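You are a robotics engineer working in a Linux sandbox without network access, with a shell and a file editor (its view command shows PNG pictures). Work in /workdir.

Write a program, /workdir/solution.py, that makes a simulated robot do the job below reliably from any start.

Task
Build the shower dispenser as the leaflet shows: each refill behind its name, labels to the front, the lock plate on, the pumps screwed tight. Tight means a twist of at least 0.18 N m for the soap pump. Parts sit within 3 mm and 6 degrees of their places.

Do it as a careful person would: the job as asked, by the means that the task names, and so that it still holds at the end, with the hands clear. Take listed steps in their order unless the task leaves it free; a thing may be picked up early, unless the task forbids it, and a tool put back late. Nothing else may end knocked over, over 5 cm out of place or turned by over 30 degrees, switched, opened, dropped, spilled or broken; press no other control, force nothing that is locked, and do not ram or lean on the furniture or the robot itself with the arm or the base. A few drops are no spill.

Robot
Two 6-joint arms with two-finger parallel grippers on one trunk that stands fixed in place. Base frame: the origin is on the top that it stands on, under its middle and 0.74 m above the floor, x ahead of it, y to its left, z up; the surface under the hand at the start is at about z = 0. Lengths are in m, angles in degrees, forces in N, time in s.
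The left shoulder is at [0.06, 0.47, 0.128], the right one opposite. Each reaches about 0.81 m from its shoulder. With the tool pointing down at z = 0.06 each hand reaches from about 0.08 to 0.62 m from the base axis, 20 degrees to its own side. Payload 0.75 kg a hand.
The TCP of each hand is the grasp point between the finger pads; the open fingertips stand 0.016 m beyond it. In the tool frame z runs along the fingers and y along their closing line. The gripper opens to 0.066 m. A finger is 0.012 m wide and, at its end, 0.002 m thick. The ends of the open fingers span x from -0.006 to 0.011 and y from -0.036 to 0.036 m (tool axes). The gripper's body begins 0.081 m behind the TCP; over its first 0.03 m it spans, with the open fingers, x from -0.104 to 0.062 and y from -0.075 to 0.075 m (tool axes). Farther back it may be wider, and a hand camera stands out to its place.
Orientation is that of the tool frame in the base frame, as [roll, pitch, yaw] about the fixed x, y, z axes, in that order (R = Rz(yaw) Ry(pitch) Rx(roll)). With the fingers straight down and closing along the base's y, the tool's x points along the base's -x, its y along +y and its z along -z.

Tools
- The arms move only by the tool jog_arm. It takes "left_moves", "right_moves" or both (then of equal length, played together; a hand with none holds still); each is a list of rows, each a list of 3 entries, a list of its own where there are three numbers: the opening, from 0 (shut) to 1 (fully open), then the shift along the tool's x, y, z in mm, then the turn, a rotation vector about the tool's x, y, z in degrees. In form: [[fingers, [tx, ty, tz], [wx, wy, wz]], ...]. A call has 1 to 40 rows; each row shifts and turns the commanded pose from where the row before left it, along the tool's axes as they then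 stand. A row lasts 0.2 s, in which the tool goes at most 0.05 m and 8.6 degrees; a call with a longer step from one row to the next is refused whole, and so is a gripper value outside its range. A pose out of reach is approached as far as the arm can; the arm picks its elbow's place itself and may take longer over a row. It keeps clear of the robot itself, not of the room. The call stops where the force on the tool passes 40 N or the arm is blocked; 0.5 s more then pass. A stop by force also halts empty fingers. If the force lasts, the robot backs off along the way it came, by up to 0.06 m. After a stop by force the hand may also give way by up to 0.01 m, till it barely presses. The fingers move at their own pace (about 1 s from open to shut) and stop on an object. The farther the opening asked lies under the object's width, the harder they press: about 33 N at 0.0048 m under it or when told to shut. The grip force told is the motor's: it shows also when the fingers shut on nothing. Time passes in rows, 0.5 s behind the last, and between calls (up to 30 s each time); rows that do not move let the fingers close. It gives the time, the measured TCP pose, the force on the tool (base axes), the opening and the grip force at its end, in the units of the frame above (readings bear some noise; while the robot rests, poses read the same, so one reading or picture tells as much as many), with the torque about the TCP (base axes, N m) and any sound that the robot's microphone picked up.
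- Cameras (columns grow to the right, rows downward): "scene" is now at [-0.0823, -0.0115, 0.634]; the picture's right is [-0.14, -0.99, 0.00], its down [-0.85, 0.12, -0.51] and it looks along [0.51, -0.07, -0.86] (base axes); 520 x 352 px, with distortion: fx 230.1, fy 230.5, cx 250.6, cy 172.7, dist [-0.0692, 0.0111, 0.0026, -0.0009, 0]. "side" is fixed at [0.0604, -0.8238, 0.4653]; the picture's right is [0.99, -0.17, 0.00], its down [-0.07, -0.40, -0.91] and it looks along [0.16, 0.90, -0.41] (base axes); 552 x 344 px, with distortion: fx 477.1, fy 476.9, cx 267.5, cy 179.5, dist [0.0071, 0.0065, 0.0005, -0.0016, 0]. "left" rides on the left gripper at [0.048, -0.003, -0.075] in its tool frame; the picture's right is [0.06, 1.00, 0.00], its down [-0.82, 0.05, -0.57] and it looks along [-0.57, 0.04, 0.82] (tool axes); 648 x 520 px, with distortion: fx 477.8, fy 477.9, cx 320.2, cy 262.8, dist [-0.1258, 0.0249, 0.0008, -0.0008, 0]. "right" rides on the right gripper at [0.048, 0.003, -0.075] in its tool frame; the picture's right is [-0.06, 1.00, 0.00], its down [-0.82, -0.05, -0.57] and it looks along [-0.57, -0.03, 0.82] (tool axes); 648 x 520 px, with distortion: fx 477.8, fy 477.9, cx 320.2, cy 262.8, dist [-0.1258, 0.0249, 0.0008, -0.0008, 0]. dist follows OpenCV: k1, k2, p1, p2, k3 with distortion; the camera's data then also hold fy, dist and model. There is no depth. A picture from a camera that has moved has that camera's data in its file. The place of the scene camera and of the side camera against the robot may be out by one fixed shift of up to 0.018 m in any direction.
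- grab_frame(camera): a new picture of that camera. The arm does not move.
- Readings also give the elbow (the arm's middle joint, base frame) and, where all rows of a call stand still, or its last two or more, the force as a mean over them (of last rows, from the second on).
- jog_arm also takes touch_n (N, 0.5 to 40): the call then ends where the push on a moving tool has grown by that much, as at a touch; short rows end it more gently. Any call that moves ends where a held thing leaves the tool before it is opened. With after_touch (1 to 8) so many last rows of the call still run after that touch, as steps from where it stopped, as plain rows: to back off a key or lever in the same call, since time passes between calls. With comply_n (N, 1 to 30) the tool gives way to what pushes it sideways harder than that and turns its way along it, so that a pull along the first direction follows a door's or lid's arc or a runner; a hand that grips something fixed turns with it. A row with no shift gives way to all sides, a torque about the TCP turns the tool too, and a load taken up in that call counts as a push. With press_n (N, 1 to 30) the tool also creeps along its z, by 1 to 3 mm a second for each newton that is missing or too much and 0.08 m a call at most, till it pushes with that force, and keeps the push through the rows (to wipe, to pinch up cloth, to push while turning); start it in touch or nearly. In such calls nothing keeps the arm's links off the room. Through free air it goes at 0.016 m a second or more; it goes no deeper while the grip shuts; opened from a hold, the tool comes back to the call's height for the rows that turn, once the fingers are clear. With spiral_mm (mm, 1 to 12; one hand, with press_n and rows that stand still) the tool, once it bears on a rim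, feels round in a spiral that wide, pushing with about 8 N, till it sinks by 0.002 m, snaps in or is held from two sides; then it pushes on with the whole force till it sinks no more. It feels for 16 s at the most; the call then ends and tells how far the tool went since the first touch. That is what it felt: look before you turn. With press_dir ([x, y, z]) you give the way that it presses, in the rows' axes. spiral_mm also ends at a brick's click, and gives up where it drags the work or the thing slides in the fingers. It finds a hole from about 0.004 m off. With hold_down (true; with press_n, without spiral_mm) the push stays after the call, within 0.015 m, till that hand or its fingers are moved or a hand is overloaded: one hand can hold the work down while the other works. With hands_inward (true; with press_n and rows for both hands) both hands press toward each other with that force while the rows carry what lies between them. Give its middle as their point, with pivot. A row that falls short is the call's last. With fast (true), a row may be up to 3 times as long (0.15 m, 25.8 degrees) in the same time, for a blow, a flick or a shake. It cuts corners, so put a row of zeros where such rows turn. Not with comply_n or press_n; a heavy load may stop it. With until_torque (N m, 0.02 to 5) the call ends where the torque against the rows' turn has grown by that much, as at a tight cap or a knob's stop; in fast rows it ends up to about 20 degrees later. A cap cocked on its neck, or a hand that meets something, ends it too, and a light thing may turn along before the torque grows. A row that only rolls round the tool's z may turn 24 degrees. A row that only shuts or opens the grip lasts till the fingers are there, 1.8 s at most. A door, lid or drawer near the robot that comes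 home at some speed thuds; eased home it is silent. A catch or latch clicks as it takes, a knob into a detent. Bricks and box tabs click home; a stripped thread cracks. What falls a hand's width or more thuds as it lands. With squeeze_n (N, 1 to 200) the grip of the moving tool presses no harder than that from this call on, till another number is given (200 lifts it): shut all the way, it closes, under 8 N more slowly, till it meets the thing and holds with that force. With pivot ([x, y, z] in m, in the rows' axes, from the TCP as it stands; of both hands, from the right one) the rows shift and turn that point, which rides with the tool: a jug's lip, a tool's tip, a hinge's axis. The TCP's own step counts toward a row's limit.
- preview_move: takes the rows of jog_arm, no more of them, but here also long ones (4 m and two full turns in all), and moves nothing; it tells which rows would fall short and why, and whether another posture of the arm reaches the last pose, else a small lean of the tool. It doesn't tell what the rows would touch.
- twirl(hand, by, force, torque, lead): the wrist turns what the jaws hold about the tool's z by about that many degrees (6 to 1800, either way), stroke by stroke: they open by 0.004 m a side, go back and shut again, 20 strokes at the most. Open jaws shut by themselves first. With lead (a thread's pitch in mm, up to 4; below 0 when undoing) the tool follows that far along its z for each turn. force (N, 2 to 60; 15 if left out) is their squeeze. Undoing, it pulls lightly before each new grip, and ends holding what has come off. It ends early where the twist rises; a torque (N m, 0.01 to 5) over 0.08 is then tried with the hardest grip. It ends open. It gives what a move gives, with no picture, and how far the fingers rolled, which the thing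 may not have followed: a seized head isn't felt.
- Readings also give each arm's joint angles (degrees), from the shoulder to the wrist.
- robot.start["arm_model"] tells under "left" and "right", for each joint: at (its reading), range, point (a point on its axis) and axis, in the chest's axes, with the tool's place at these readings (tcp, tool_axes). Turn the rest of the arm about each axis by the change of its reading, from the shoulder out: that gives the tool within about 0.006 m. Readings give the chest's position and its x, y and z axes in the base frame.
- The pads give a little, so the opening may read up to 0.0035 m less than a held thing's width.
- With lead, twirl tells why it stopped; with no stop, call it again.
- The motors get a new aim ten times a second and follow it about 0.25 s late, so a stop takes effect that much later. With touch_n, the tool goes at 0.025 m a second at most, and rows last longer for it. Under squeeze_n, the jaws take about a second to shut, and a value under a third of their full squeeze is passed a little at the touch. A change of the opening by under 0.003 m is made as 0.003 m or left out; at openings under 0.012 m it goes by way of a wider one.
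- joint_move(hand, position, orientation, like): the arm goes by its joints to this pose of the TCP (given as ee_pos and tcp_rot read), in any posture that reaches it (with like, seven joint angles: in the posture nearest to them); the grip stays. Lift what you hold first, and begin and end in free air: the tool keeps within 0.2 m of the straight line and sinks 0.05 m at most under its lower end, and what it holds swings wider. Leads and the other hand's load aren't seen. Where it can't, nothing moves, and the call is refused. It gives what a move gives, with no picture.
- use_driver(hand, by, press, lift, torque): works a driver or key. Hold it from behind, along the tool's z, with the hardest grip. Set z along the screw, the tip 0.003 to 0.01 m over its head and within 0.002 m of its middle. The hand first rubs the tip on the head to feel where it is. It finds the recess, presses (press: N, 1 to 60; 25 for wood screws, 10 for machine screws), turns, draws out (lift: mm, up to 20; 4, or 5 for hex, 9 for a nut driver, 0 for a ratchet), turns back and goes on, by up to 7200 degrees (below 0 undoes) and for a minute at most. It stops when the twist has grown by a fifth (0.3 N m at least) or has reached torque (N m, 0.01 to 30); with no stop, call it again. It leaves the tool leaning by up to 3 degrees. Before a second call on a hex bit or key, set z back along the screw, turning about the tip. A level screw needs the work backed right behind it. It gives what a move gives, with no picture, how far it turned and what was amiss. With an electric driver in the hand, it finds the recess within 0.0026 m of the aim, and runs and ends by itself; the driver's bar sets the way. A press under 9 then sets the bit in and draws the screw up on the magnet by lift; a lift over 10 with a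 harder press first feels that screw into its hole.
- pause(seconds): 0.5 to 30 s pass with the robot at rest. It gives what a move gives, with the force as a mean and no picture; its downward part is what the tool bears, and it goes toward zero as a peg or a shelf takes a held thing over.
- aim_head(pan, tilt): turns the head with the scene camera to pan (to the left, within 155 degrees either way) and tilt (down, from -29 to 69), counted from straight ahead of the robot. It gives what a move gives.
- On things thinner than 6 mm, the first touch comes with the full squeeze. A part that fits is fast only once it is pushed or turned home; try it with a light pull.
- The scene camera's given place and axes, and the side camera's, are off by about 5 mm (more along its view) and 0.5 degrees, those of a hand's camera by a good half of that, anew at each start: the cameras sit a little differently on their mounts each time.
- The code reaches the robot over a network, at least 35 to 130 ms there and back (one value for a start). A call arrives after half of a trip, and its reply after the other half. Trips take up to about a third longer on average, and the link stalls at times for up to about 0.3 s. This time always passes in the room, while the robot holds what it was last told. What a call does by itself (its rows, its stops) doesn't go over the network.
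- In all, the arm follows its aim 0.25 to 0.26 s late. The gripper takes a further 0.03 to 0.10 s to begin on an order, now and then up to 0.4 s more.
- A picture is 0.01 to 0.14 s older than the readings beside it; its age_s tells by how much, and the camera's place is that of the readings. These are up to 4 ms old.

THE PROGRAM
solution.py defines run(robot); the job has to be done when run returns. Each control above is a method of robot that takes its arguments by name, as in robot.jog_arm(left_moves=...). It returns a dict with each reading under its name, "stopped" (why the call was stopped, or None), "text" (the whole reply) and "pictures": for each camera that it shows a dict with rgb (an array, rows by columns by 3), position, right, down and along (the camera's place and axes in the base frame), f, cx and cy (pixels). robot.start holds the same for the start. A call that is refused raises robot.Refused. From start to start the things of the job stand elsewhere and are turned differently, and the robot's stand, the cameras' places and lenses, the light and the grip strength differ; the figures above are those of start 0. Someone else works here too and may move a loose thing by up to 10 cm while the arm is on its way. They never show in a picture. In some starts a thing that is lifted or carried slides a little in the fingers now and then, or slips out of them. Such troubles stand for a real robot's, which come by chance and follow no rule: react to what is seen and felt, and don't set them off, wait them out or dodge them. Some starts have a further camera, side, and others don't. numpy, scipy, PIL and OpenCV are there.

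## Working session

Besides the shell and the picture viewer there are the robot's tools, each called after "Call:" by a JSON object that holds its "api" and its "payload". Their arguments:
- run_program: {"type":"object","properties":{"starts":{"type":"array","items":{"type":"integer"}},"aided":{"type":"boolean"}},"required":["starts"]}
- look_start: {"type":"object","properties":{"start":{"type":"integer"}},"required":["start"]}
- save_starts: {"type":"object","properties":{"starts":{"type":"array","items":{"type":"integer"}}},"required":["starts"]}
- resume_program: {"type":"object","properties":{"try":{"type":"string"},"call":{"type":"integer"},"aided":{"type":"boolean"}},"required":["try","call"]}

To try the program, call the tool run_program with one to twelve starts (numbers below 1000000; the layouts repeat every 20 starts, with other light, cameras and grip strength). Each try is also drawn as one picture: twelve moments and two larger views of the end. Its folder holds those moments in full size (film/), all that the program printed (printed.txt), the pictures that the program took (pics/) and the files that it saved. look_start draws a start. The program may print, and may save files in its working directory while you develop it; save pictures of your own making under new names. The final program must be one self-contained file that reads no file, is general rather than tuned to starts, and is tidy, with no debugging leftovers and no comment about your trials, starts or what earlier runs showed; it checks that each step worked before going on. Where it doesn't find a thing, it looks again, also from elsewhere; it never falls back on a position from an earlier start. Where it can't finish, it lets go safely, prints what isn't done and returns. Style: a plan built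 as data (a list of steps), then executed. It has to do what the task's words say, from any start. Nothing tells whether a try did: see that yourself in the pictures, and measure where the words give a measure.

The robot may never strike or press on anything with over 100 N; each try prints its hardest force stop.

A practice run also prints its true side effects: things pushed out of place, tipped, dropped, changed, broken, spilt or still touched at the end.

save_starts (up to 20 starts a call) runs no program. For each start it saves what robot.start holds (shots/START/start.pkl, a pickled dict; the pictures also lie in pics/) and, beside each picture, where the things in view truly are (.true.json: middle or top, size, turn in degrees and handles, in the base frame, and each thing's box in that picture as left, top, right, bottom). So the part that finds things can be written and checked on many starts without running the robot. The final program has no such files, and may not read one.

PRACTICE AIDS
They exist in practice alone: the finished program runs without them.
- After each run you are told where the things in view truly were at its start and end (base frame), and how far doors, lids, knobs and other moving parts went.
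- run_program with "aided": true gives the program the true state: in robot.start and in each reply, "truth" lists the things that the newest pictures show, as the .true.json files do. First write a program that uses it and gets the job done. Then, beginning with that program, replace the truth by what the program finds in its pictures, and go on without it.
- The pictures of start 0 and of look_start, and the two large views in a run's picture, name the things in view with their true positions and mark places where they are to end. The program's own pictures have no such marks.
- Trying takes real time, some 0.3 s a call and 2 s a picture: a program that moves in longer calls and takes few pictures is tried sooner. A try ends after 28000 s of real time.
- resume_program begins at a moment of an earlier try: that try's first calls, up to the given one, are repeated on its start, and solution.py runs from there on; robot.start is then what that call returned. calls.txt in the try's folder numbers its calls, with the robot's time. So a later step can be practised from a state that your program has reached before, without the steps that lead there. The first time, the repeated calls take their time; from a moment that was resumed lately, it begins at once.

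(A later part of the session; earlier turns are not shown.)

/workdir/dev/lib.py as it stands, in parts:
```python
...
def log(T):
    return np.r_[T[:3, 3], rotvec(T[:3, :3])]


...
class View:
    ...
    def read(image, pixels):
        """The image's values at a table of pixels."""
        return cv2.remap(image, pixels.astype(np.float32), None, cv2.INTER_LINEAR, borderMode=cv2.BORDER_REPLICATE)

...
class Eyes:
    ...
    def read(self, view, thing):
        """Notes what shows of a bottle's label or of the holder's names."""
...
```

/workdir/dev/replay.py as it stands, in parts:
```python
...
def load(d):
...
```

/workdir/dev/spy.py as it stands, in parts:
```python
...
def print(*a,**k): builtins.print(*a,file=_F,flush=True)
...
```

```bash
cd /workdir; cat src/i_hands.py
```

```text
# ---------------------------------------------------------------- handling

THREAD_TURN, THREAD_PITCH = 728, 0.003
RUN_IN, OVERRUN = 28, 18
SET_PRESS, START_PRESS = 0.009, 0.004
MOST_PUSH = 15
TIGHT_TWIST, FIRM_TWIST = 0.18, 0.3
NUDGES = ((0, 0, 0), (0, 0, 0), (1.5, 0, 0), (-1.5, 0, 0), (0, 1.5, 0.5), (0, -1.5, -0.5))
VAGUE = {"bottle": 0.8 * MM, "plate": 0.8 * MM, "pump": 2 * MM}


@dataclass
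class Thread:
    """How a pump is screwed onto its bottle."""
    set_at: float  # the spout's heading when it was set on
    turn: float = 0  # the degrees screwed since
    end: float = THREAD_TURN  # the degrees at which it is expected to stop
    drag: float = 0.2  # the twist that is read while it runs freely
    twist: float = 0  # the most twist beyond that in the last stroke
    tight: bool = False


class Hands:
    """Takes things, sets them into their places and screws the pumps on."""

    def __init__(self, room, arms, eyes):
        self.room, self.arms, self.eyes = room, arms, eyes
        self.threads, self.seen_tight, self.misfits, self.relayed = {}, set(), [], False

    def close_on(self, arm, thing, goal, second_look):
        """Brings the open fingers round a thing, to the pose that goal gives, and shuts them."""
        arm.width = width_at(thing, inv(thing.pose()) @ goal())
        arm.set_grip(arm.width + SPARE)
        planned = goal()
        arm.travel(backed(arm, planned))
        self.eyes.look(arm, thing)
        if apart(planned, goal())[1] > 20 * DEG:
            raise Trouble(f"the {thing.name} is turned otherwise than it seemed")
        if second_look:
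            self.eyes.glance()
            arm.straight(backed(arm, goal(), 0.025))
            arm.settle(backed(arm, goal(), 0.025), tries=2)
            self.eyes.look(arm, thing)
        else:
            arm.settle(backed(arm, goal()), tolerance=3 * MM, tries=2)
        arm.unreached.append(goal())
        arm.straight(goal())
        if np.linalg.norm(arm.miss(goal(), PAD)) > 0.013:
            raise Trouble(f"the way to the {thing.name} is blocked")
        arm.settle(goal())
        arm.unreached.pop()
        arm.set_grip(0)
        if not arm.gripping():
            thing.lose()
            raise Trouble(f"the fingers didn't close on the {thing.name}")

    @staticmethod
    def jostle(place):
        """What has been pressed on may have slid a little."""
        if place.parent:
            place.parent.root().loosen(spread(1.5, 1.5, 0, 0, 0, 0.5))

    def let_go(self, arm, thing, place):
        arm.set_grip(arm.width + SPARE)
        thing.put(place)
        self.jostle(place)
        arm.straight(backed(arm, arm.pose()))
        self.eyes.look(arm, thing)

    def pick(self, arm, thing, grasp):
        self.close_on(arm, thing, lambda: thing.pose() @ grasp, second_look=True)
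        self.room.note_rest()
        clear = thing.pose()[2, 3] + max(thing.place.depth + HOVER, 0.03)
        along_pads = log(inv(arm.pose()) @ thing.pose() @ grasp) * (1, 0, 1, 0, 1, 0)
        thing.put(Place(arm.tool, exp(along_pads) @ inv(grasp), IN_GRIP[thing.kind]))
        arm.doubts = 0
        arm.joints.loosen(np.full(6, 0.1 * DEG))
        for _ in range(3):
            if thing.pose()[2, 3] < clear - 0.008:
                arm.straight(raised(arm.pose(), clear - thing.pose()[2, 3]))
                self.eyes.look(arm, thing)

    @staticmethod
    def lower(arm, thing, target, depth):
        """Lowers a held thing toward its target, steering it, till it sinks no more."""
        seat, foot = target @ inv(thing.local), thing.local[:3, 3]
        height, trim, stuck = -arm.miss(seat, foot)[2], np.zeros(3), 0
        while stuck < (1 if height < 0.003 or arm.wrench()[0][2] > MOST_PUSH else 4) and height > -0.006:
            free = height > depth + 0.006
            step = 0.004 if height > depth - 0.006 else 0.015 if 0.025 < height < depth - 0.015 else 0.008
            arm.straight(pose(trim) @ raised(seat, height - step - 0.002 * stuck), step=0.004, free=free)
            miss = arm.miss(seat, foot)
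            if not free:
                trim = np.clip(trim + 0.6 * miss * (1, 1, 0), -0.004, 0.004)
            stuck = stuck + 1 if height + miss[2] < 0.001 else 0
            height = -miss[2]

    def set_down(self, arm, thing, place):
        """Sets a thing into its place; where the fingertips reach below it, it slides the last bit by itself."""
        subjects = [thing] + [place.parent] * (place.parent is not None)

        def hover():
            return place.hover() @ inv(thing.local)

        arm.travel(hover())
        thing.loosen(IN_GRIP[thing.kind] / 3)
        self.eyes.look(arm, *subjects)
        self.eyes.glance()
        for tries, (x, y, turn) in enumerate(NUDGES):
            if joint_room(arm, [hover(), place.pose() @ inv(thing.local)], JOINT_STOPS) < 0:
                break
            if place.parent and (tries or self.room.vagueness(place, thing) > VAGUE[thing.kind]):
                self.eyes.peek(arm, place.parent.root())
                arm.travel(hover())
            arm.settle(hover(), thing.local[:3, 3])
            self.eyes.look(arm, *subjects)
            short = max(0.002 - (inv(thing.local) @ FINGERTIP)[2], 0) if place.parent else 0
            self.lower(arm, thing, place.pose() @ exp(spread(x, y, short / MM, 0, 0, turn)), place.depth - short)
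            thing.loosen(IN_GRIP[thing.kind] / 3)
            self.eyes.look(arm, *subjects)
            if not place.parent or -0.006 < thing.pose()[2, 3] - place.pose()[2, 3] < max(0.005, short + 0.003):
                return (self.start_thread if place.turn else self.let_go)(arm, thing, place)
            arm.straight(hover())
            arm.settle(hover(), thing.local[:3, 3], tolerance=2 * MM, tries=2)
            self.jostle(place)
        self.misfits.append(thing)
        raise Trouble(f"the {thing.name} doesn't go in")

    def best_move(self, thing, places):
        """The move that brings a thing to one of the places, or nearer to that."""
        stuck = self.misfits.count(thing) >= 2
        direct = None if stuck else plan_move(self.arms, thing, places)
        if direct and (direct[0] < 3 or thing.held() or self.relayed):
            return direct
        stops = self.room.stops(thing)
        relay = plan_move(self.arms, thing, places, stops)
        if relay and not (direct and direct[0] < relay[0] + 0.7):
            return relay
        return direct or plan_move(self.arms, thing, places + stops[:48], self.room.beds(thing))

    def bring(self, things, places):
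        """Brings the handiest of the things to one of the places, or to a stop on the way."""
        for arm in self.arms:
            if arm.load():
                if arm.load() not in things or arm.doubts > 1:
                    return self.put_aside()
                things = [arm.load()]
        moves = [(*move, thing) for thing in things if thing.place and not self.room.pinned(thing)
                 for move in [self.best_move(thing, places)] if move]
        if not moves:
            self.put_aside()
            for thing in things:
                if thing.place and not thing.parent:
                    thing.lose()
            raise Trouble("no grasp leads there")
        _, arm, grasp, place, thing = cheapest(moves)[0]
        if not arm.load():
            self.pick(arm, thing, grasp)
        self.set_down(arm, thing, place)
        self.misfits, self.relayed = [], place not in places

    def shed(self, arm, thing):
        """Lowers a thing as it hangs onto a free spot till it touches, and lets it go."""
        attitude = pose(R=thing.pose()[:3, :3]) @ pose(-thing.shape.centre())
        attitude = raised(attitude, -apply(attitude, thing.shape.corners())[..., 2].min())
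        move = plan_move([arm], thing, [], self.room.spots(thing, attitude))
        if move is None:
            raise Trouble(f"the {thing.name} can't be set down")
        arm.travel(raised(move[3].pose(), 0.05) @ inv(thing.local))
        self.lower(arm, thing, move[3].pose(), 0.04)
        arm.open_wide()
        thing.lose()
        arm.straight(backed(arm, arm.pose()))

    def put_aside(self):
        """Sets down whatever is held, upright if that can be done."""
        for arm in self.arms:
            thing = arm.load()
            sure = thing and arm.doubts < 2 and self.misfits.count(thing) < 3
            move = sure and plan_move([arm], thing, [], self.room.stops(thing))
            if move:
                self.set_down(arm, thing, move[3])
            elif thing:
                self.shed(arm, thing)

    def screwed(self, bottle):
        """The degrees by which the pump on a bottle has been turned since it was set on."""
        spout = heading(self.room.pump_on(bottle).local)
        thread = self.threads.setdefault(bottle, Thread(spout))
        return thread.turn + wrap(thread.set_at - spout - thread.turn * DEG) / DEG

    @staticmethod
    def twist(arm):
        """The torque against a clockwise turn about the pads."""
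        force, torque = arm.wrench()
        return (torque - np.cross(arm.pose()[:3, :3] @ PAD, force))[2]

    @staticmethod
    def helix(start, turn, step):
        """The degrees and the tool's pose at each step of a clockwise stroke."""
        return [(angle, raised(about(apply(start, PAD), -Z * angle * DEG) @ start, -THREAD_PITCH * angle / 360))
                for angle in np.linspace(0, turn, int(turn / step) + 2)[1:]]

    @staticmethod
    def rolled(arm, start):
        """The degrees by which the tool has turned clockwise from a pose."""
        return (15 - heading(arm.joints.pose() @ inv(start)) / DEG) % 360 - 15

    def start_thread(self, arm, pump, place):
        """Turns a pump while it is still pressed on, and lets go; a new grip could lift it off the thread's start."""
        def roomy(T):
            poses = [T, backed(arm, T)]
            return joint_room(arm, poses) > 0 and clearance(arm, poses, arm.width + SPARE).min() > 0

        start = arm.joints.pose()
        way = itertools.takewhile(roomy, (T for _, T in self.helix(start, place.turn, 4)))
        arm.go([raised(T, -SET_PRESS) for T in (start, start, *way)], free=False)
        turn = self.rolled(arm, start)
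        self.let_go(arm, pump, replace(place, local=place.local @ turned(-Z * turn * DEG)))
        self.threads[place.parent] = Thread(heading(pump.local) + turn * DEG, turn)

    def tighten(self, arm, thread, turn, least):
        """Turns in small steps, past the least degrees only till the twist is firm or has been up for a while.

        Gives whether it is firm at the end.
        """
        angles, poses = zip(*self.helix(arm.joints.pose(), turn, 2.5))
        twists = []
        for angle, aim in zip(angles, arm.aims_for(map(arm.joints.angles_for, poses))):
            arm.jog([aim] * 2)
            twists.append(self.twist(arm))
            drag = min(np.percentile(twists, 25), thread.drag)
            firm = twists[-1] - drag > FIRM_TWIST
            if angle > least and (firm or max(twists[:-4], default=0) - drag > TIGHT_TWIST):
                break
        thread.drag, thread.twist = drag, max(twists) - drag
        return firm

    def screw(self, bottle):
        """One stroke on a bottle's pump: a long one, or near the thread's end a slow one that tightens.

        A pump that is still loose is pressed down first, so that its thread takes.
        The pump is tight if it stops where its end was expected, under a firm twist or as the fingers slip on it.
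        """
        pump, before = self.room.pump_on(bottle), self.screwed(bottle)
        thread, left = self.threads[bottle], self.threads[bottle].end - before
        last = left < RUN_IN + 15
        ahead = max(left, 0) if left > -8 else 70
        wanted = ahead + OVERRUN if last else left - RUN_IN
        stroke = plan_stroke(self.arms, pump, wanted, OVERRUN + 10 if last else 0)
        if stroke is None:
            raise Trouble("the pump can't be reached")
        arm, grasp, turn = stroke
        self.seen_tight.clear()
        self.close_on(arm, pump, lambda: upright_at(pump) @ grasp, second_look=False)
        start, firm, thread.twist = arm.joints.pose(), False, 0
        if last:
            firm = self.tighten(arm, thread, turn, max(left - 5, 12))
        else:
            if before < FIRST_TURN / 2:
                start = raised(start, min(arm.miss(upright_at(pump) @ grasp, PAD)[2], 0) - START_PRESS)
                arm.straight(start, free=False)
            arm.go([T for _, T in self.helix(start, turn, STROKE_STEP)], free=False, until_torque=0.3)
        rolled = self.rolled(arm, start)
        followed = np.clip(ahead, rolled - OVERRUN, rolled) if last else rolled
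        thread.turn = before + followed
        sunk = min(thread.turn, THREAD_TURN) / 360 * THREAD_PITCH
        local = pose((LOOSE_PUMP - sunk) * Z) @ turned(Z * (heading(pump.local) - followed * DEG))
        self.let_go(arm, pump, Place(bottle, local, spread(1, 1, 2, 1.5, 1.5, 10), pump.place.depth))
        after = self.screwed(bottle)
        thread.tight = abs(after - thread.end) < 6 and (firm or (thread.twist > TIGHT_TWIST and abs(left) < 4))
        stalled = firm or after - before < min(20, turn / 2)
        thread.end = after if stalled else max(thread.end, THREAD_TURN)

    def review(self, bottle):
        """Looks whether the spout of a tight pump still points as it did."""
        pump, thread = self.room.pump_on(bottle), self.threads[bottle]
        arm = self.eyes.go_and_see(self.arms, [apply(pump.pose(), SPOUT.centre())])
        if arm is None:
            raise Trouble("the pump can't be looked at")
        pump.loosen(spread(0, 0, 0, 0, 0, 60))
        self.eyes.look(arm, pump)
        if self.room.doubt(pump, bottle)[5, 5] < (3 * DEG) ** 2:
            thread.tight = abs(self.screwed(bottle) - thread.end) < 6
            if thread.tight:
                self.seen_tight.add(bottle)

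    def recover(self):
        """Gets both hands clear after a mishap, and looks what it has shifted."""
        for arm in self.arms:
            if not arm.parked:
                if arm.load():
                    with contextlib.suppress(Trouble):
                        arm.straight(overhead(arm.side, arm.pose(), arm.pose()[2, 3] + 0.03))
                if not arm.load():
                    if arm.grip == 0 and arm.opening > 0.004:
                        arm.set_grip(arm.opening + SPARE)
                    arm.straight(backed(arm, arm.pose(), 0.04))
                arm.park()
        self.eyes.glance()
```

```bash
cd /workdir; cat src/j_job.py; cat tmp/late7.py tmp/late8.py tmp/late9.py
```

```text
# ---------------------------------------------------------------- the plan

MOST_ACTIONS, MOST_TROUBLES, MOST_ROUNDS = 36, 8, 3


@dataclass
class Step:
    """A step is taken again and again until its check holds."""
    name: str
    action: object
    check: object
    arguments: tuple = ()


class Job:
    """The actions and checks of which the plan is made."""

    def __init__(self, robot):
        self.room = Room()
        self.arms = [Arm(robot, self.room, side) for side in SHOULDER]
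        self.arms[0].other, self.arms[1].other = reversed(self.arms)
        self.eyes = Eyes(robot, self.room, self.arms)
        self.hands = Hands(self.room, self.arms, self.eyes)
        self.reviewed = set()

    def see_fingers(self, arm):
        arm.open_wide()
        self.eyes.see_fingers(arm)
        if not self.fingers_seen(arm):
            self.eyes.inspect(arm, self.room.holder)

    def fingers_seen(self, arm):
        return arm in self.eyes.mounted

    def look_over(self, arm, thing, _count):
        self.eyes.inspect(arm, thing)

    def looked_over(self, arm, thing, count):
        return self.eyes.close_looks[arm].count(thing) >= count

    def read_names(self):
        signs = self.eyes.signs
        unread = [(turn, x) for turn, names in signs.items() for x in (0, -PITCH, PITCH)
                  if x not in names and len(set(names.values())) == len(names)]
        if not unread:
            signs.update((turn, {}) for turn in list(signs))
        if not any(self.eyes.inspect_field(self.room.holder, pose(x * MM * X) @ turned(Z * turn), SIGN)
                   for turn, x in unread):
            raise Trouble("the names can't be read")

    def names_read(self):
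        """A blank side reads alike all along; on the front, two names tell the third."""
        for turn, names in self.eyes.signs.items():
            if self.room.front is None and len(set(names.values())) == len(names) >= 2:
                rest_x = [x for x in POCKETS if x not in names]
                self.room.front = turn
                self.room.pocket_of = dict.fromkeys(REFILLS, sum(rest_x)) | {name: x for x, name in names.items()}
        return self.room.front is not None

    def read_label(self, bottle):
        faces = [face for face in range(4) if face not in self.room.ink[bottle]]
        if not faces:
            self.room.ink[bottle].clear()
        elif not any(self.eyes.inspect_field(bottle, turned(Z * face * np.pi / 2), LABEL) for face in faces):
            self.hands.bring([bottle], self.room.stops(bottle)[8:40])

    def label_read(self, bottle):
        return bottle.place is not None and self.room.label_turn(bottle) is not None

    def fit_refill(self, bottle):
        if not self.label_read(bottle):
            return self.read_label(bottle)
        self.hands.bring([bottle], [self.room.own_pocket(bottle)])

    def refill_fitted(self, bottle):
        return self.label_read(bottle) and sits_in(bottle, self.room.own_pocket(bottle))

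    def review_label(self, bottle):
        if not self.refill_fitted(bottle):
            return self.fit_refill(bottle)
        face = round((self.room.front - heading(bottle.local)) / (np.pi / 2)) % 4
        if np.median(self.room.ink[bottle].get(face, [0])) < INKED:
            self.eyes.inspect_field(bottle, turned(Z * face * np.pi / 2), LABEL)
        self.reviewed.add(bottle)

    def label_reviewed(self, bottle):
        return bottle in self.reviewed and self.refill_fitted(bottle)

    def fit_plate(self):
        self.hands.bring([self.room.plate], [self.room.plate_seat(turn) for turn in (0, np.pi)])

    def plate_fitted(self):
        return any(sits_in(self.room.plate, self.room.plate_seat(turn)) for turn in (0, np.pi))

    def set_pump(self, bottle):
        """Sets a pump on, if possible so that its spout will point to the front when it is tight."""
        room = self.room
        loose = [pump for pump in room.pumps if pump.parent not in room.bottles]
        self.hands.threads.pop(bottle, None)
        self.hands.bring(loose, [room.neck(bottle, (THREAD_TURN + turn) * DEG, cost=5 * bool(turn))
                                 for turn in range(0, 360, 60)])

    def pump_set(self, bottle):
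        return self.room.pump_on(bottle) is not None

    def screw_pump(self, bottle):
        (self.hands.screw if self.pump_set(bottle) else self.set_pump)(bottle)

    def pump_tight(self, bottle):
        return self.pump_set(bottle) and bottle in self.hands.threads and self.hands.threads[bottle].tight

    def review_pumps(self):
        """The work on one pump may jolt another loose."""
        for bottle in self.room.bottles:
            if not self.pump_tight(bottle):
                return self.screw_pump(bottle)
        self.hands.review(next(bottle for bottle in self.room.bottles if bottle not in self.hands.seen_tight))

    def pumps_reviewed(self):
        return all(self.pump_tight(bottle) and bottle in self.hands.seen_tight for bottle in self.room.bottles)

    def park(self):
        self.hands.put_aside()
        for arm in self.arms:
            arm.park()

    def parked(self):
        return all(arm.parked and not arm.load() for arm in self.arms)

    def survey_plan(self):
        room, (left, right) = self.room, self.arms
        return [
            Step("see the right fingers", self.see_fingers, self.fingers_seen, (right,)),
            Step("see the left fingers", self.see_fingers, self.fingers_seen, (left,)),
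            Step("look over the pumps", self.look_over, self.looked_over, (right, room.stand, 2)),
            Step("look over the holder", self.look_over, self.looked_over, (right, room.holder, 2)),
            Step("look over the holder", self.look_over, self.looked_over, (left, room.holder, 2)),
            Step("read the names", self.read_names, self.names_read),
            *(Step(f"find the {bottle.name} label", self.read_label, self.label_read, (bottle,))
              for bottle in room.bottles),
        ]

    def assembly_plan(self):
        """The leaflet's steps; of like parts, the one that has to be reached over the others goes first."""
        room = self.room
        bottles = sorted(room.bottles, key=lambda bottle: room.pocket(room.pocket_of[bottle.name], 0).pose()[1, 3])
        steps = [Step(f"put the {bottle.name} behind its name", self.fit_refill, self.refill_fitted, (bottle,))
                 for bottle in bottles]
        steps += [Step(f"see the {bottle.name} label in front", self.review_label, self.label_reviewed, (bottle,))
                  for bottle in bottles]
        steps += [Step("put the lock plate on", self.fit_plate, self.plate_fitted)]
        for bottle in reversed(bottles):
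            steps += [Step(f"set a pump on the {bottle.name}", self.set_pump, self.pump_set, (bottle,)),
                      Step(f"screw the {bottle.name} pump tight", self.screw_pump, self.pump_tight, (bottle,))]
        return steps + [Step("see that the pumps have stayed tight", self.review_pumps, self.pumps_reviewed)]

    def take(self, step):
        """Takes a step till it is done; False if it can't be."""
        troubles = 0
        for _ in range(MOST_ACTIONS):
            try:
                self.eyes.locate()
                if step.check(*step.arguments):
                    return True
                step.action(*step.arguments)
            except Trouble as trouble:
                print(f"{step.name}: {trouble}")
                with contextlib.suppress(Trouble):
                    self.hands.recover()
                troubles += 1
                if troubles == MOST_TROUBLES:
                    break
        return step.check(*step.arguments)


def sits_in(thing, place):
    distance, angle = apart(thing.pose(), place.pose())
    return thing.parent is place.parent and distance < 4 * MM and angle < 5 * DEG


def run(robot):
    job = Job(robot)
    for _ in range(MOST_ROUNDS):
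        plan = job.survey_plan()
        if all(map(job.take, plan)):
            plan = job.assembly_plan()
            all(map(job.take, plan))
        finish = Step("clear the hands", job.park, job.parked)
        job.take(finish)
        undone = [step.name for step in plan + [finish] if not step.check(*step.arguments)]
        if not undone:
            break
        job.eyes.begin_anew()
    for bottle, thread in job.hands.threads.items():
        print(f"The {bottle.name} pump is screwed on by {thread.end:.0f} degrees, with {thread.twist:.2f} N m."
              if thread.tight else f"The {bottle.name} pump is loose.")
    print("Not done: " + "; ".join(undone) if undone else "The dispenser is built.")
exec(open('/workdir/dev/replay.py').read())
import re
cases=[]
for d in sorted(glob.glob('/workdir/runs/'+sys.argv[1]+'_start*')):
    if not os.path.exists(d+'/log.pkl'): continue
    L=pickle.load(open(d+'/log.pkl','rb')); lines=open(d+'/spy.txt').read().split('\n')
    for s in [i for i,l in enumerate(lines) if 'STEP screw the' in l]:
        n=int(lines[s].split()[0][1:]); end=None; bad=False
        for l in lines[s+1:]:
            if 'STEP' in l: break
            if 'set_down' in l: bad=True
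            m=re.search(r'now (\S+) guess.*tight True',l)
            if m: end=int(m[1])
        k=next((i for i in range(n,len(L)) if 'until_torque' in L[i][1]),None)
        lo=[i for i in range(s-1,max(s-40,0),-1) if 'lower from' in lines[i]]
        if end is None or k is None or bad or not lo: continue
        a=int(lines[lo[0]].split()[0][1:]); b=int(next(l for l in lines[lo[0]:] if 'lowered' in l).split()[0][1:])
        keep=[(i,L[i][0],L[i][1],{x:y for x,y in L[i][2].items() if x not in('pictures','text')}) for i in range(a,k+1)]
        cases.append(dict(late=end-728,run=d.split('/')[-1],a=a,b=b,n=n,k=k,calls=keep,lines=lines[lo[0]:s+12]))
pickle.dump(cases,open('tmp/cases2.pkl','wb')); print(len(cases))
exec(open('tmp/late3.py').read().split("if __name__")[0].replace('cases.pkl','cases2.pkl').replace("c['b']-4","c['b']-3"))
for c in cases:
    if abs(c['late'])>4: show(c)
exec(open('tmp/late3.py').read().split("if __name__")[0].replace('cases.pkl','cases2.pkl'))
np.set_printoptions(precision=1,suppress=True)
out=[]
for c in cases:
    J=[(i,k,o) for i,n,k,o in c['calls'] if n=='jog_arm']
    n=next(n for n,j in enumerate(J) if 'until_torque' in j[1]); i,k,o=J[n]
    side='left' if 'left_moves' in k else 'right'; T=[tool_reading(j[2],side) for j in J[n-2:n+1]]; q=[inverse(side,t)/DEG for t in T]
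    F=[j[2][side+'_ft_force'][2] for j in J[n-2:n+1]]
    out.append((round(np.linalg.norm((T[1][:3,3]-SHOULDER[side])[:2]),2),c['late'],c['run'][4:],'lean %.0f'%(angle_between(T[1][:3,2],-Z)/DEG),'Fz',F,'dz %.1f'%((T[2][2,3]-T[1][2,3])/MM),'dq',(q[2]-q[1])[:3],'rows',len(k[side+'_moves'])))
for r in sorted(out): print(*r)
```

```bash
cd /workdir; cat src/g_arm.py; cat dev/build.py
```

```text
# ---------------------------------------------------------------- moving an arm

FULL_OPENING = 0.066
MOST_ROWS, ROW = 40, (42, 7.8)
SLACK = DEG * np.array([0.25, 0.5, 0.38, 0.17, 0.12, 0.27])
LEAST_TURN = DEG * np.array([0.04, 0.08, 0.08, 0.15, 0.12, 0.2])
PARKED = {side: pose((0.33, 0.39 * k, 0.28)) @ turned(Z * -15 * k * DEG) @ DOWN
          for side, k in (("left", 1), ("right", -1))}


class Trouble(Exception):
    """What keeps a step from going on."""


def tool_reading(reply, side):
    roll, pitch, yaw = DEG * np.array(reply[side + "_tcp_rot"])
    return pose(reply[side + "_ee_pos"], rot(Z * yaw) @ rot(Y * pitch) @ rot(X * roll))


class Arm:
    """Moves one arm to true poses, allowing for the sag and the friction of its joints."""

    def __init__(self, robot, world, side):
        self.robot, self.world, self.side = robot, world, side
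        self.mount = inv(tool_reading(robot.start, side)) @ picture_pose(robot.start["pictures"][side])
        self.joints = Joints(world, side)
        self.tool = Frame(world, self.joints, np.eye(4), PLAY)
        self.camera = Frame(world, self.tool, self.mount, spread(3.5, 3.5, 3.5, 0.3, 0.3, 0.3))
        self.grip, self.sag, self.parked, self.other = 1.0, np.zeros(6), False, None
        self.width, self.doubts, self.unreached = 0, 0, []
        self.note(robot.start)
        self.restart()

    def note(self, reply):
        self.reply = reply
        self.opening = reply[self.side + "_opening"]
        self.joints.angles = inverse(self.side, tool_reading(reply, self.side))
        self.tool.seat(self.joints, np.eye(4), PLAY)

    def restart(self):
        """After a stop, the robot aims at where it stands."""
        self.aim, self.sense = self.joints.angles.copy(), np.zeros(6)

    def pose(self):
        return self.tool.pose()

    def view(self):
        picture = self.robot.grab_frame(camera=self.side)["pictures"][self.side]
        self.joints.angles = inverse(self.side, picture_pose(picture) @ inv(self.mount))
        self.tool.seat(self.joints, np.eye(4), PLAY)
        return View(picture, self.camera)

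    def load(self):
        return next((thing for thing in self.world.things() if thing.parent is self.tool), None)

    def gripping(self):
        """Whether the fingers press, and stand as far apart as the thing that they were shut on is wide."""
        pressing = self.reply[self.side + "_finger_force"] > 5
        return pressing and abs(self.opening - self.width) < min(0.005, 0.75 * self.width)

    def carried(self):
        return self.load() and (self.load(), self.load().local)

    def balls(self):
        return arm_balls(self.side, [self.pose()], self.opening)[0]

    def wrench(self):
        return [np.array(self.reply[self.side + key]) for key in ("_ft_force", "_ft_torque")]

    def steps(self, aims):
        """The tool's shift (mm) and turn (degrees) from each of these joint angles to the next."""
        poses = [forward(self.side, q) for q in aims]
        return np.array([log(inv(a) @ b).reshape(2, 3) / [[MM], [DEG]] for a, b in itertools.pairwise(poses)])

    def jog(self, aims, **options):
        """Aims at these joint angles in turn; only a stop on the torque asked for is no trouble."""
        way = [self.aim]
        for aim in aims:
            splits = (np.linspace(way[-1], aim, count) for count in itertools.count(2))
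            way += list(next(split for split in splits if (np.linalg.norm(self.steps(split), axis=2) < ROW).all())[1:])
        for first in range(0, len(way) - 1, MOST_ROWS):
            part = way[first:first + MOST_ROWS + 1]
            rows = [[self.grip, *step] for step in self.steps(part).round(6).tolist()]
            try:
                self.note(self.robot.jog_arm(**{self.side + "_moves": rows}, **options))
            except self.robot.Refused as refusal:
                raise Trouble(refusal) from None
            self.aim, load = part[-1], self.load()
            stop = self.reply["stopped"] or ("out of reach" in self.reply["text"] and "the arm fell short")
            if stop:
                self.restart()
            if load and self.grip == 0 and not self.gripping():
                load.lose()
                raise Trouble(f"the {load.name} slipped out of the fingers")
            if stop and "torque" not in stop:
                raise Trouble(stop)
            if stop:
                break

    def aims_for(self, waypoints):
        """The joint angles to aim at so as to pass through these readings."""
        last, aims = self.joints.angles, [self.aim]
        for q in waypoints:
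            moving = abs(q - last) > LEAST_TURN
            self.sense = np.where(moving, np.sign(q - last), self.sense)
            last = np.where(moving, q, last)
            aims.append(np.where(moving, q + self.sag + self.sense * SLACK, aims[-1]))
        return aims[1:]

    def follow(self, waypoints, free=True, **options):
        """Goes through joint readings. In free air it learns the sag from where it ends."""
        ways, aims = abs(np.array(waypoints) - self.joints.angles), self.aims_for(waypoints)
        self.jog(aims + aims[-1:], **options)
        if free:
            gain = (ways > LEAST_TURN).any(0) * (0.9 if ways[-1].max() > 10 * DEG else 0.6)
            self.sag += gain * (self.aim - self.joints.angles - self.sense * SLACK - self.sag)

    def go(self, poses, **options):
        self.follow([self.joints.angles_for(T) for T in poses], **options)

    def straight(self, goal, step=0.012, **options):
        start = self.joints.pose()
        way = log(inv(start) @ goal)
        count = int(max(np.linalg.norm(way[:3]) / step, np.linalg.norm(way[3:]) / (5 * DEG))) + 1
        self.go([start @ exp(way * (i + 1) / count) for i in range(count)], **options)

    def miss(self, goal, point):
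        """How far a point of the tool is from where it would be at the goal."""
        return apply(goal, point) - apply(self.joints.pose(), point)

    def settle(self, goal, point=PAD, tolerance=1.2 * MM, tries=6):
        """Brings a point of the tool to its place; the wrist is left alone while it is nearly right."""
        for _ in range(tries):
            q = self.joints.angles_for(goal)
            calm = (abs(q - self.joints.angles) < 0.6 * DEG) & (np.arange(6) > 2)
            if calm[3:].all() and np.linalg.norm(self.miss(goal, point) * (1, 1, 0.5)) < tolerance:
                break
            q[calm] = self.joints.angles[calm]
            T, axes, points = chain(self.side, q + self.joints.offsets)
            lever = np.cross(axes, apply(T, point) - points)[:3].T
            error = apply(inv(self.joints.footing()) @ goal, point) - apply(T, point)
            q[:3] += np.linalg.solve(lever.T @ lever + 1e-4 * np.eye(3), lever.T @ error)
            self.follow([q])

        grip = float(np.clip(opening / FULL_OPENING, 0, 1))
        if grip != self.grip:
            self.grip = grip
            self.jog([self.aim] * 2)

    def open_wide(self):
        self.set_grip(FULL_OPENING)

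    def way_to(self, goal, height=0):
        return route(self, self.pose(), goal, self.opening, self.carried(), height)

    def travel(self, goal, height=0):
        """Goes to a pose round all that is in the way, once the other arm has made room."""
        legs = self.way_to(goal, height)
        if legs is None:
            raise Trouble("no clear way was found")
        if goal is not PARKED[self.side]:
            self.other.park()
        self.parked = goal is PARKED[self.side]
        for leg in legs:
            if abs(leg - self.joints.angles).max() > DEG or leg is legs[-1]:
                self.follow(leg)

    def park(self):
        if not self.parked:
            self.travel(PARKED[self.side], height=0.24)


import sys,glob
def source(extra=()):
    return ''.join(open(f).read() for f in sorted(glob.glob('/workdir/src/[a-z]_*.py'))).rstrip()+'\n'+''.join('\n\n'+open(f).read() for f in extra)
if __name__=='__main__':
    open('/workdir/dev/lib.py','w').write(source())
    if len(sys.argv)>1: open('/workdir/solution.py','w').write(source([f'/workdir/dev/{n}.py' for n in sys.argv[1:] if n!='final']))
```

```bash
cd /workdir; export OMP_NUM_THREADS=1; python tmp/late7.py 038; python tmp/late8.py | cut -c1-220; cat tmp/late3.py
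```

```text
36
== 038_start348 late 17 252 266 271 281
263 l g0.00 z153.2 yaw-175.5 F [0.7, -1.7, 2.7] Tz 0.03 ([0.374, 0.108, 0.122], -87.0, 0)
264 l g0.00 z146.5 yaw-175.4 F [-1.3, -1.9, 5.6] Tz 0.05 ([0.374, 0.109, 0.116], -87.0, 4)
265 l g0.00 z141.4 yaw-174.9 F [0.3, 0.0, 5.1] Tz -0.11 ([0.374, 0.109, 0.11], -86.0, 0)
266 l g0.00 z141.3 yaw-175.0 F [-1.4, -0.2, 10.2] Tz 0.16 ([0.375, 0.109, 0.11], -86.0, 1)
268 l g0.00 z146.9 yaw156.0 F [0.7, -5.2, 1.8] Tz 0.15 ([0.376, 0.111, 0.111], -116.0, 1)
269 l g0.74 z143.5 yaw155.9 F [2.2, -3.0, 0.9] Tz 0.01 ([0.374, 0.113, 0.11], -115.0, 0)
270 l g0.74 z174.8 yaw155.7 F [4.4, -6.0, -1.1] Tz -0.03 ([0.374, 0.113, 0.11], -115.0, 0)
272 l g0.74 z232.3 yaw155.0 F [1.0, 0.0, -3.9] Tz 0.03 ([0.374, 0.113, 0.11], -115.0, 0)
273 l g0.74 z220.7 yaw56.7 F [-7.7, 9.6, -5.5] Tz -0.09 ([0.374, 0.113, 0.11], -115.0, 0)
274 l g0.74 z235.9 yaw108.4 F [-9.5, 11.4, -6.4] Tz -0.1 ([0.374, 0.113, 0.11], -115.0, 0)
275 l g0.74 z196.7 yaw109.8 F [-10.8, 11.4, -3.9] Tz -0.05 ([0.374, 0.113, 0.11], -115.0, 0)
277 l g0.74 z195.3 yaw110.2 F [1.7, -0.9, 1.4] Tz -0.05 ([0.374, 0.113, 0.11], -115.0, 0)
278 l g0.74 z144.2 yaw110.3 F [9.8, -12.3, 2.7] Tz -0.05 ([0.374, 0.113, 0.11], -115.0, 0)
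279 l g0.74 z147.0 yaw110.3 F [9.7, -10.9, 2.4] Tz -0.03 ([0.374, 0.113, 0.11], -115.0, 0)
280 l g0.00 z147.8 yaw110.4 F [10.4, -13.3, 2.0] Tz 0.0 ([0.374, 0.113, 0.11], -115.0, 0)
281 l g0.00 z152.1 yaw-166.6 F [-9.2, 7.1, -0.5] Tz 0.18 ([0.376, 0.105, 0.108], -33.0, 0)
import sys,pickle; sys.path.insert(0,'/workdir/dev')
from lib import *
cases=pickle.load(open('tmp/cases.pkl','rb'))
def show(c):
    print('==',c['run'],'late',c['late'],c['a'],c['b'],c['n'],c['k'])
    p=None
    for i,name,k,o in c['calls'][::-1]:
        if name=='jog_arm': side='left' if 'left_moves' in k else 'right'; p=np.array(o[side+'_ee_pos']); break
    for i,name,k,o in c['calls']:
        if i<c['b']-4 or name!='jog_arm': continue
        side='left' if 'left_moves' in k else 'right'; T=tool_reading(o,side)
        t=min((t for t in o['truth'] if t['name']=='soap pump'),key=lambda t:np.linalg.norm((p-t['centre'])[:2]),default=None)
        print(i,side[0],'g%.2f'%k[side+'_moves'][0][0],'z%.1f'%(T[2,3]/MM),'yaw%.1f'%(heading(T[:3,:3]@DOWN[:3,:3].T)/DEG),'F',o[side+'_ft_force'],'Tz',o[side+'_ft_torque'][2],t and (t['centre'],t['yaw'],t['tilt']))
if __name__=='__main__':
    for c in cases:
        if (c['run'],c['k']) in (('035_start248',310),('035_start257',261),('035_start238',374),('035_start256',446)): show(c)
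```

```bash
cd /workdir; for s in 335 338; do echo == $s; grep -n -A22 "STEP set a pump on the conditioner" runs/038_start$s/spy.txt | cut -c1-200 | tail -5;  grep -A40 "STEP screw the conditioner" runs/038_start$s/spy.txt | grep -i "guess\|STEP\|started" | cut -c1-200; grep started runs/038_start$s/spy.txt; cat runs/038_start$s/printed.txt | tail -5; done; grep -h started runs/038_start*/spy.txt | awk '{print $NF}' | tr '\n' ' '
```

```text
== 335
151-#368   see *pump 0.81{-5.6 0.1 1.5 0.6 t0/0} lock  0.89
152-#368   stroke ['left'] now 261 guess 262 z 37.3 tight False []
153-#373   see *pump 0.84{-5.9 -0.0 1.7 0.6 t0/0} pump 0.93 lock  0.86 holde 0.89 body  0.68 condi 0.63
154-#380   see *pump 0.80{-6.6 -0.5 2.1 1.1 t1/0} lock  0.88
155-#380   stroke ['left'] now 582 guess 584 z 34.8 tight False []
#354 t=613 cpu=141 STEP screw the conditioner pump tight
#368   stroke ['left'] now 261 guess 262 z 37.3 tight False []
#380   stroke ['left'] now 582 guess 584 z 34.8 tight False []
#392   stroke ['left'] now 700 guess 700 z 34.0 tight False []
#414   stroke ['left'] now 727 guess 728 z 33.4 tight True [0.09, 0.13, 0.12, 0.11, 0.1, 0.08, 0.05, 0.12, 0.15, 0.23, 0.39, 0.49]
#414 t=730 cpu=151 STEP set a pump on the shampoo
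#451   started 7
#451 t=787 cpu=158 STEP screw the shampoo pump tight
#464   stroke ['right'] now 323 guess 322 z 38.2 tight False []
#478   stroke ['right'] now 643 guess 645 z 34.9 tight False []
#490   stroke ['right'] now 700 guess 699 z 33.7 tight False []
#246   started 30
#354   started 30
#451   started 7
The dispenser is built. END calls 559 cpu 181 
== 338
150-#349   see *pump 0.82{3.3 -1.3 1.4 -0.1 t1/0} lock  0.81 pump 0.86 body  0.94
151-#359   see *pump 0.80{2.4 -0.1 1.4 -0.4 t1/0} pump  0.56 pump 0.34 lock  0.94 condi 0.78 body  0.83
152-#359   stroke ['right'] now 345 guess 345 z 36.3 tight False []
153-#364   see *pump 0.82{2.7 -0.2 1.6 -0.2 t1/0} pump 0.85 lock  0.79 body  0.93
154-#378   see *pump 0.82{2.3 0.3 0.6 -1.3 t1/0} pump  0.65 pump 0.18 lock  0.94 condi 0.78
#345 t=576 cpu=128 STEP screw the conditioner pump tight
#359   stroke ['right'] now 345 guess 345 z 36.3 tight False []
#378   stroke ['right'] now 667 guess 667 z 33.6 tight False []
#394   stroke ['right'] now 699 guess 700 z 33.3 tight False []
#415   stroke ['right'] now 728 guess 728 z 33.0 tight True [0.13, 0.14, 0.16, 0.16, 0.13, 0.13, 0.12, 0.12, 0.13, 0.14, 0.29, 0.41, 0.49]
#415 t=688 cpu=137 STEP set a pump on the body wash
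#457   started 30
#457 t=753 cpu=146 STEP screw the body wash pump tight
#468   stroke ['right'] now 352 guess 352 z 36.1 tight False []
#483   stroke ['right'] now 674 guess 674 z 33.4 tight False []
#494   stroke ['right'] now 699 guess 700 z 32.8 tight False []
#238   started 30
#345   started 30
#457   started 30
The dispenser is built. END calls 568 cpu 167 
30 29 30 30 30 7 30 30 30 30 30 30 30 30 29 8 29 30 30 30 30 30 29 30 30 30 30 30 30 30 30 30 30 30 30 30 
```

```bash
cd /workdir; export OMP_NUM_THREADS=1; cat > tmp/l11.py <<'E'
exec(open('/workdir/dev/replay.py').read())
for run in sys.argv[1:]:
    L=pickle.load(open(f'/workdir/runs/{run}/log.pkl','rb'))
    last={}
    for i,(n,k,o) in enumerate([x[:3] for x in L]):
        for t in o.get('truth',[]) if isinstance(o,dict) else []:
            if t['name']=='soap pump' and t['centre'][2]>0.1 and t['centre'][2]<0.106 : last[(round(t['centre'][0],2),round(t['centre'][1],2))]=(i,t['centre'],t['yaw'])
            if 'holder' in t['name']: h=(t['centre'],t['yaw'])
    print(run,h,last)
E
python tmp/l11.py 038_start335 038_start338 038_start348; ls runs/038_start335; grep -i "stroke\|STEP s\|started" runs/038_start335/spy.txt | cut -c1-150
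```

```text
038_start335 ([0.289, 0.044, 0.07], 87.0) {(0.29, 0.13): (282, [0.29, 0.13, 0.105], -158.0), (0.3, 0.13): (296, [0.3, 0.126, 0.104], 109.0), (0.3, 0.12): (558, [0.3, 0.123, 0.104], 87.0), (0.28, 0.05): (388, [0.284, 0.048, 0.105], -128.0), (0.3, 0.05): (403, [0.296, 0.046, 0.104], 105.0), (0.29, 0.05): (401, [0.295, 0.046, 0.104], 110.0), (0.3, 0.04): (445, [0.296, 0.044, 0.104], 87.0), (0.29, 0.04): (558, [0.295, 0.041, 0.104], 70.0), (0.28, -0.03): (474, [0.282, -0.03, 0.105], -153.0), (0.29, -0.03): (500, [0.291, -0.034, 0.104], 101.0), (0.29, -0.04): (558, [0.292, -0.037, 0.104], 88.0)}
038_start338 ([0.328, -0.028, 0.07], -68.0) {(0.3, 0.04): (275, [0.302, 0.042, 0.105], 50.0), (0.29, 0.04): (567, [0.291, 0.044, 0.104], -68.0), (0.33, -0.03): (390, [0.327, -0.034, 0.105], -6.0), (0.32, -0.03): (567, [0.321, -0.028, 0.104], -85.0), (0.36, -0.11): (490, [0.357, -0.108, 0.104], -13.0), (0.35, -0.11): (507, [0.353, -0.106, 0.104], -53.0), (0.35, -0.1): (567, [0.352, -0.104, 0.104], -67.0)}
038_start348 ([0.374, 0.03, 0.07], -95.0) {(0.38, 0.1): (301, [0.382, 0.104, 0.105], 20.0), (0.37, 0.11): (653, [0.374, 0.112, 0.104], -111.0), (0.38, 0.11): (526, [0.375, 0.112, 0.104], -111.0), (0.38, 0.03): (507, [0.378, 0.025, 0.105], 42.0), (0.37, 0.03): (653, [0.367, 0.031, 0.104], -95.0), (0.37, -0.06): (606, [0.37, -0.055, 0.105], 26.0), (0.36, -0.06): (618, [0.365, -0.056, 0.105], -18.0), (0.36, -0.05): (653, [0.36, -0.049, 0.104], -95.0)}
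calls.txt
film
film.png
log.pkl
pics
printed.txt
solution.py
spy.txt
v008.jpg
v012.jpg
v014.jpg
v016.jpg
v018.jpg
v021.jpg
v023.jpg
v025.jpg
v027.jpg
v029.jpg
v031.jpg
v035.jpg
v037.jpg
v040.jpg
v042.jpg
v044.jpg
v049.jpg
v054.jpg
v058.jpg
v062.jpg
v067.jpg
v080.jpg
v083.jpg
v087.jpg
v090.jpg
v094.jpg
v098.jpg
v103.jpg
v115.jpg
v118.jpg
v122.jpg
v126.jpg
v130.jpg
v134.jpg
v138.jpg
v148.jpg
v151.jpg
v156.jpg
v158.jpg
v160.jpg
v165.jpg
v169.jpg
v173.jpg
v175.jpg
v179.jpg
v182.jpg
v197.jpg
v200.jpg
v207.jpg
v211.jpg
v215.jpg
v219.jpg
v223.jpg
v242.jpg
v246.jpg
v252.jpg
v262.jpg
v266.jpg
v275.jpg
v279.jpg
v286.jpg
v290.jpg
v309.jpg
v316.jpg
v320.jpg
v324.jpg
v328.jpg
v334.jpg
v350.jpg
v354.jpg
v360.jpg
v368.jpg
v373.jpg
v380.jpg
v384.jpg
v392.jpg
v396.jpg
v414.jpg
v419.jpg
v422.jpg
v426.jpg
v430.jpg
v432.jpg
v447.jpg
v451.jpg
v456.jpg
v464.jpg
v469.jpg
v478.jpg
v482.jpg
v490.jpg
v492.jpg
v509.jpg
v512.jpg
v514.jpg
v516.jpg
v520.jpg
v533.jpg
v535.jpg
v550.jpg
v553.jpg
v555.jpg
v557.jpg
#0 t=0 cpu=0 STEP see the right fingers
#9 t=12 cpu=49 STEP see the left fingers
#151 t=278 cpu=97 STEP see the shampoo label in front
#156 t=291 cpu=98 STEP see the conditioner label in front
#158 t=293 cpu=98 STEP see the body wash label in front
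#200 t=349 cpu=107 STEP set a pump on the body wash
#246   started 30
#246 t=426 cpu=122 STEP screw the body wash pump tight
#262   stroke ['left'] now 360 guess 359 z 37.2 tight False []
#275   stroke ['left'] now 614 guess 615 z 35.1 tight False []
#286   stroke ['left'] now 699 guess 700 z 34.4 tight False []
#309   stroke ['left'] now 729 guess 728 z 33.5 tight True [0.11, 0.11, 0.14, 0.14, 0.12, 0.12, 0.11, 0.13, 0.1, 0.15, 0.24, 0.38, 0.5]
#309 t=544 cpu=131 STEP set a pump on the conditioner
#354   started 30
#354 t=613 cpu=141 STEP screw the conditioner pump tight
#368   stroke ['left'] now 261 guess 262 z 37.3 tight False []
#380   stroke ['left'] now 582 guess 584 z 34.8 tight False []
#392   stroke ['left'] now 700 guess 700 z 34.0 tight False []
#414   stroke ['left'] now 727 guess 728 z 33.4 tight True [0.09, 0.13, 0.12, 0.11, 0.1, 0.08, 0.05, 0.12, 0.15, 0.23, 0.39, 0.49]
#414 t=730 cpu=151 STEP set a pump on the shampoo
#451   started 7
#451 t=787 cpu=158 STEP screw the shampoo pump tight
#464   stroke ['right'] now 323 guess 322 z 38.2 tight False []
#478   stroke ['right'] now 643 guess 645 z 34.9 tight False []
#490   stroke ['right'] now 700 guess 699 z 33.7 tight False []
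#509   stroke ['right'] now 728 guess 728 z 33.6 tight True [0.09, 0.11, 0.11, 0.08, 0.1, 0.03, 0.11, 0.13, 0.15, 0.16, 0.38, 0.51]
#509 t=900 cpu=169 STEP see that the pumps have stayed tight
#533   stroke ['left'] now 745 guess 755 z 33.4 tight False [0.44, 0.53, 0.59, 0.62, 0.52]
#550   stroke ['left'] now 745 guess 745 z 33.3 tight True [0.67, 0.77, 0.63, 0.65, 0.54, 0.42]
```

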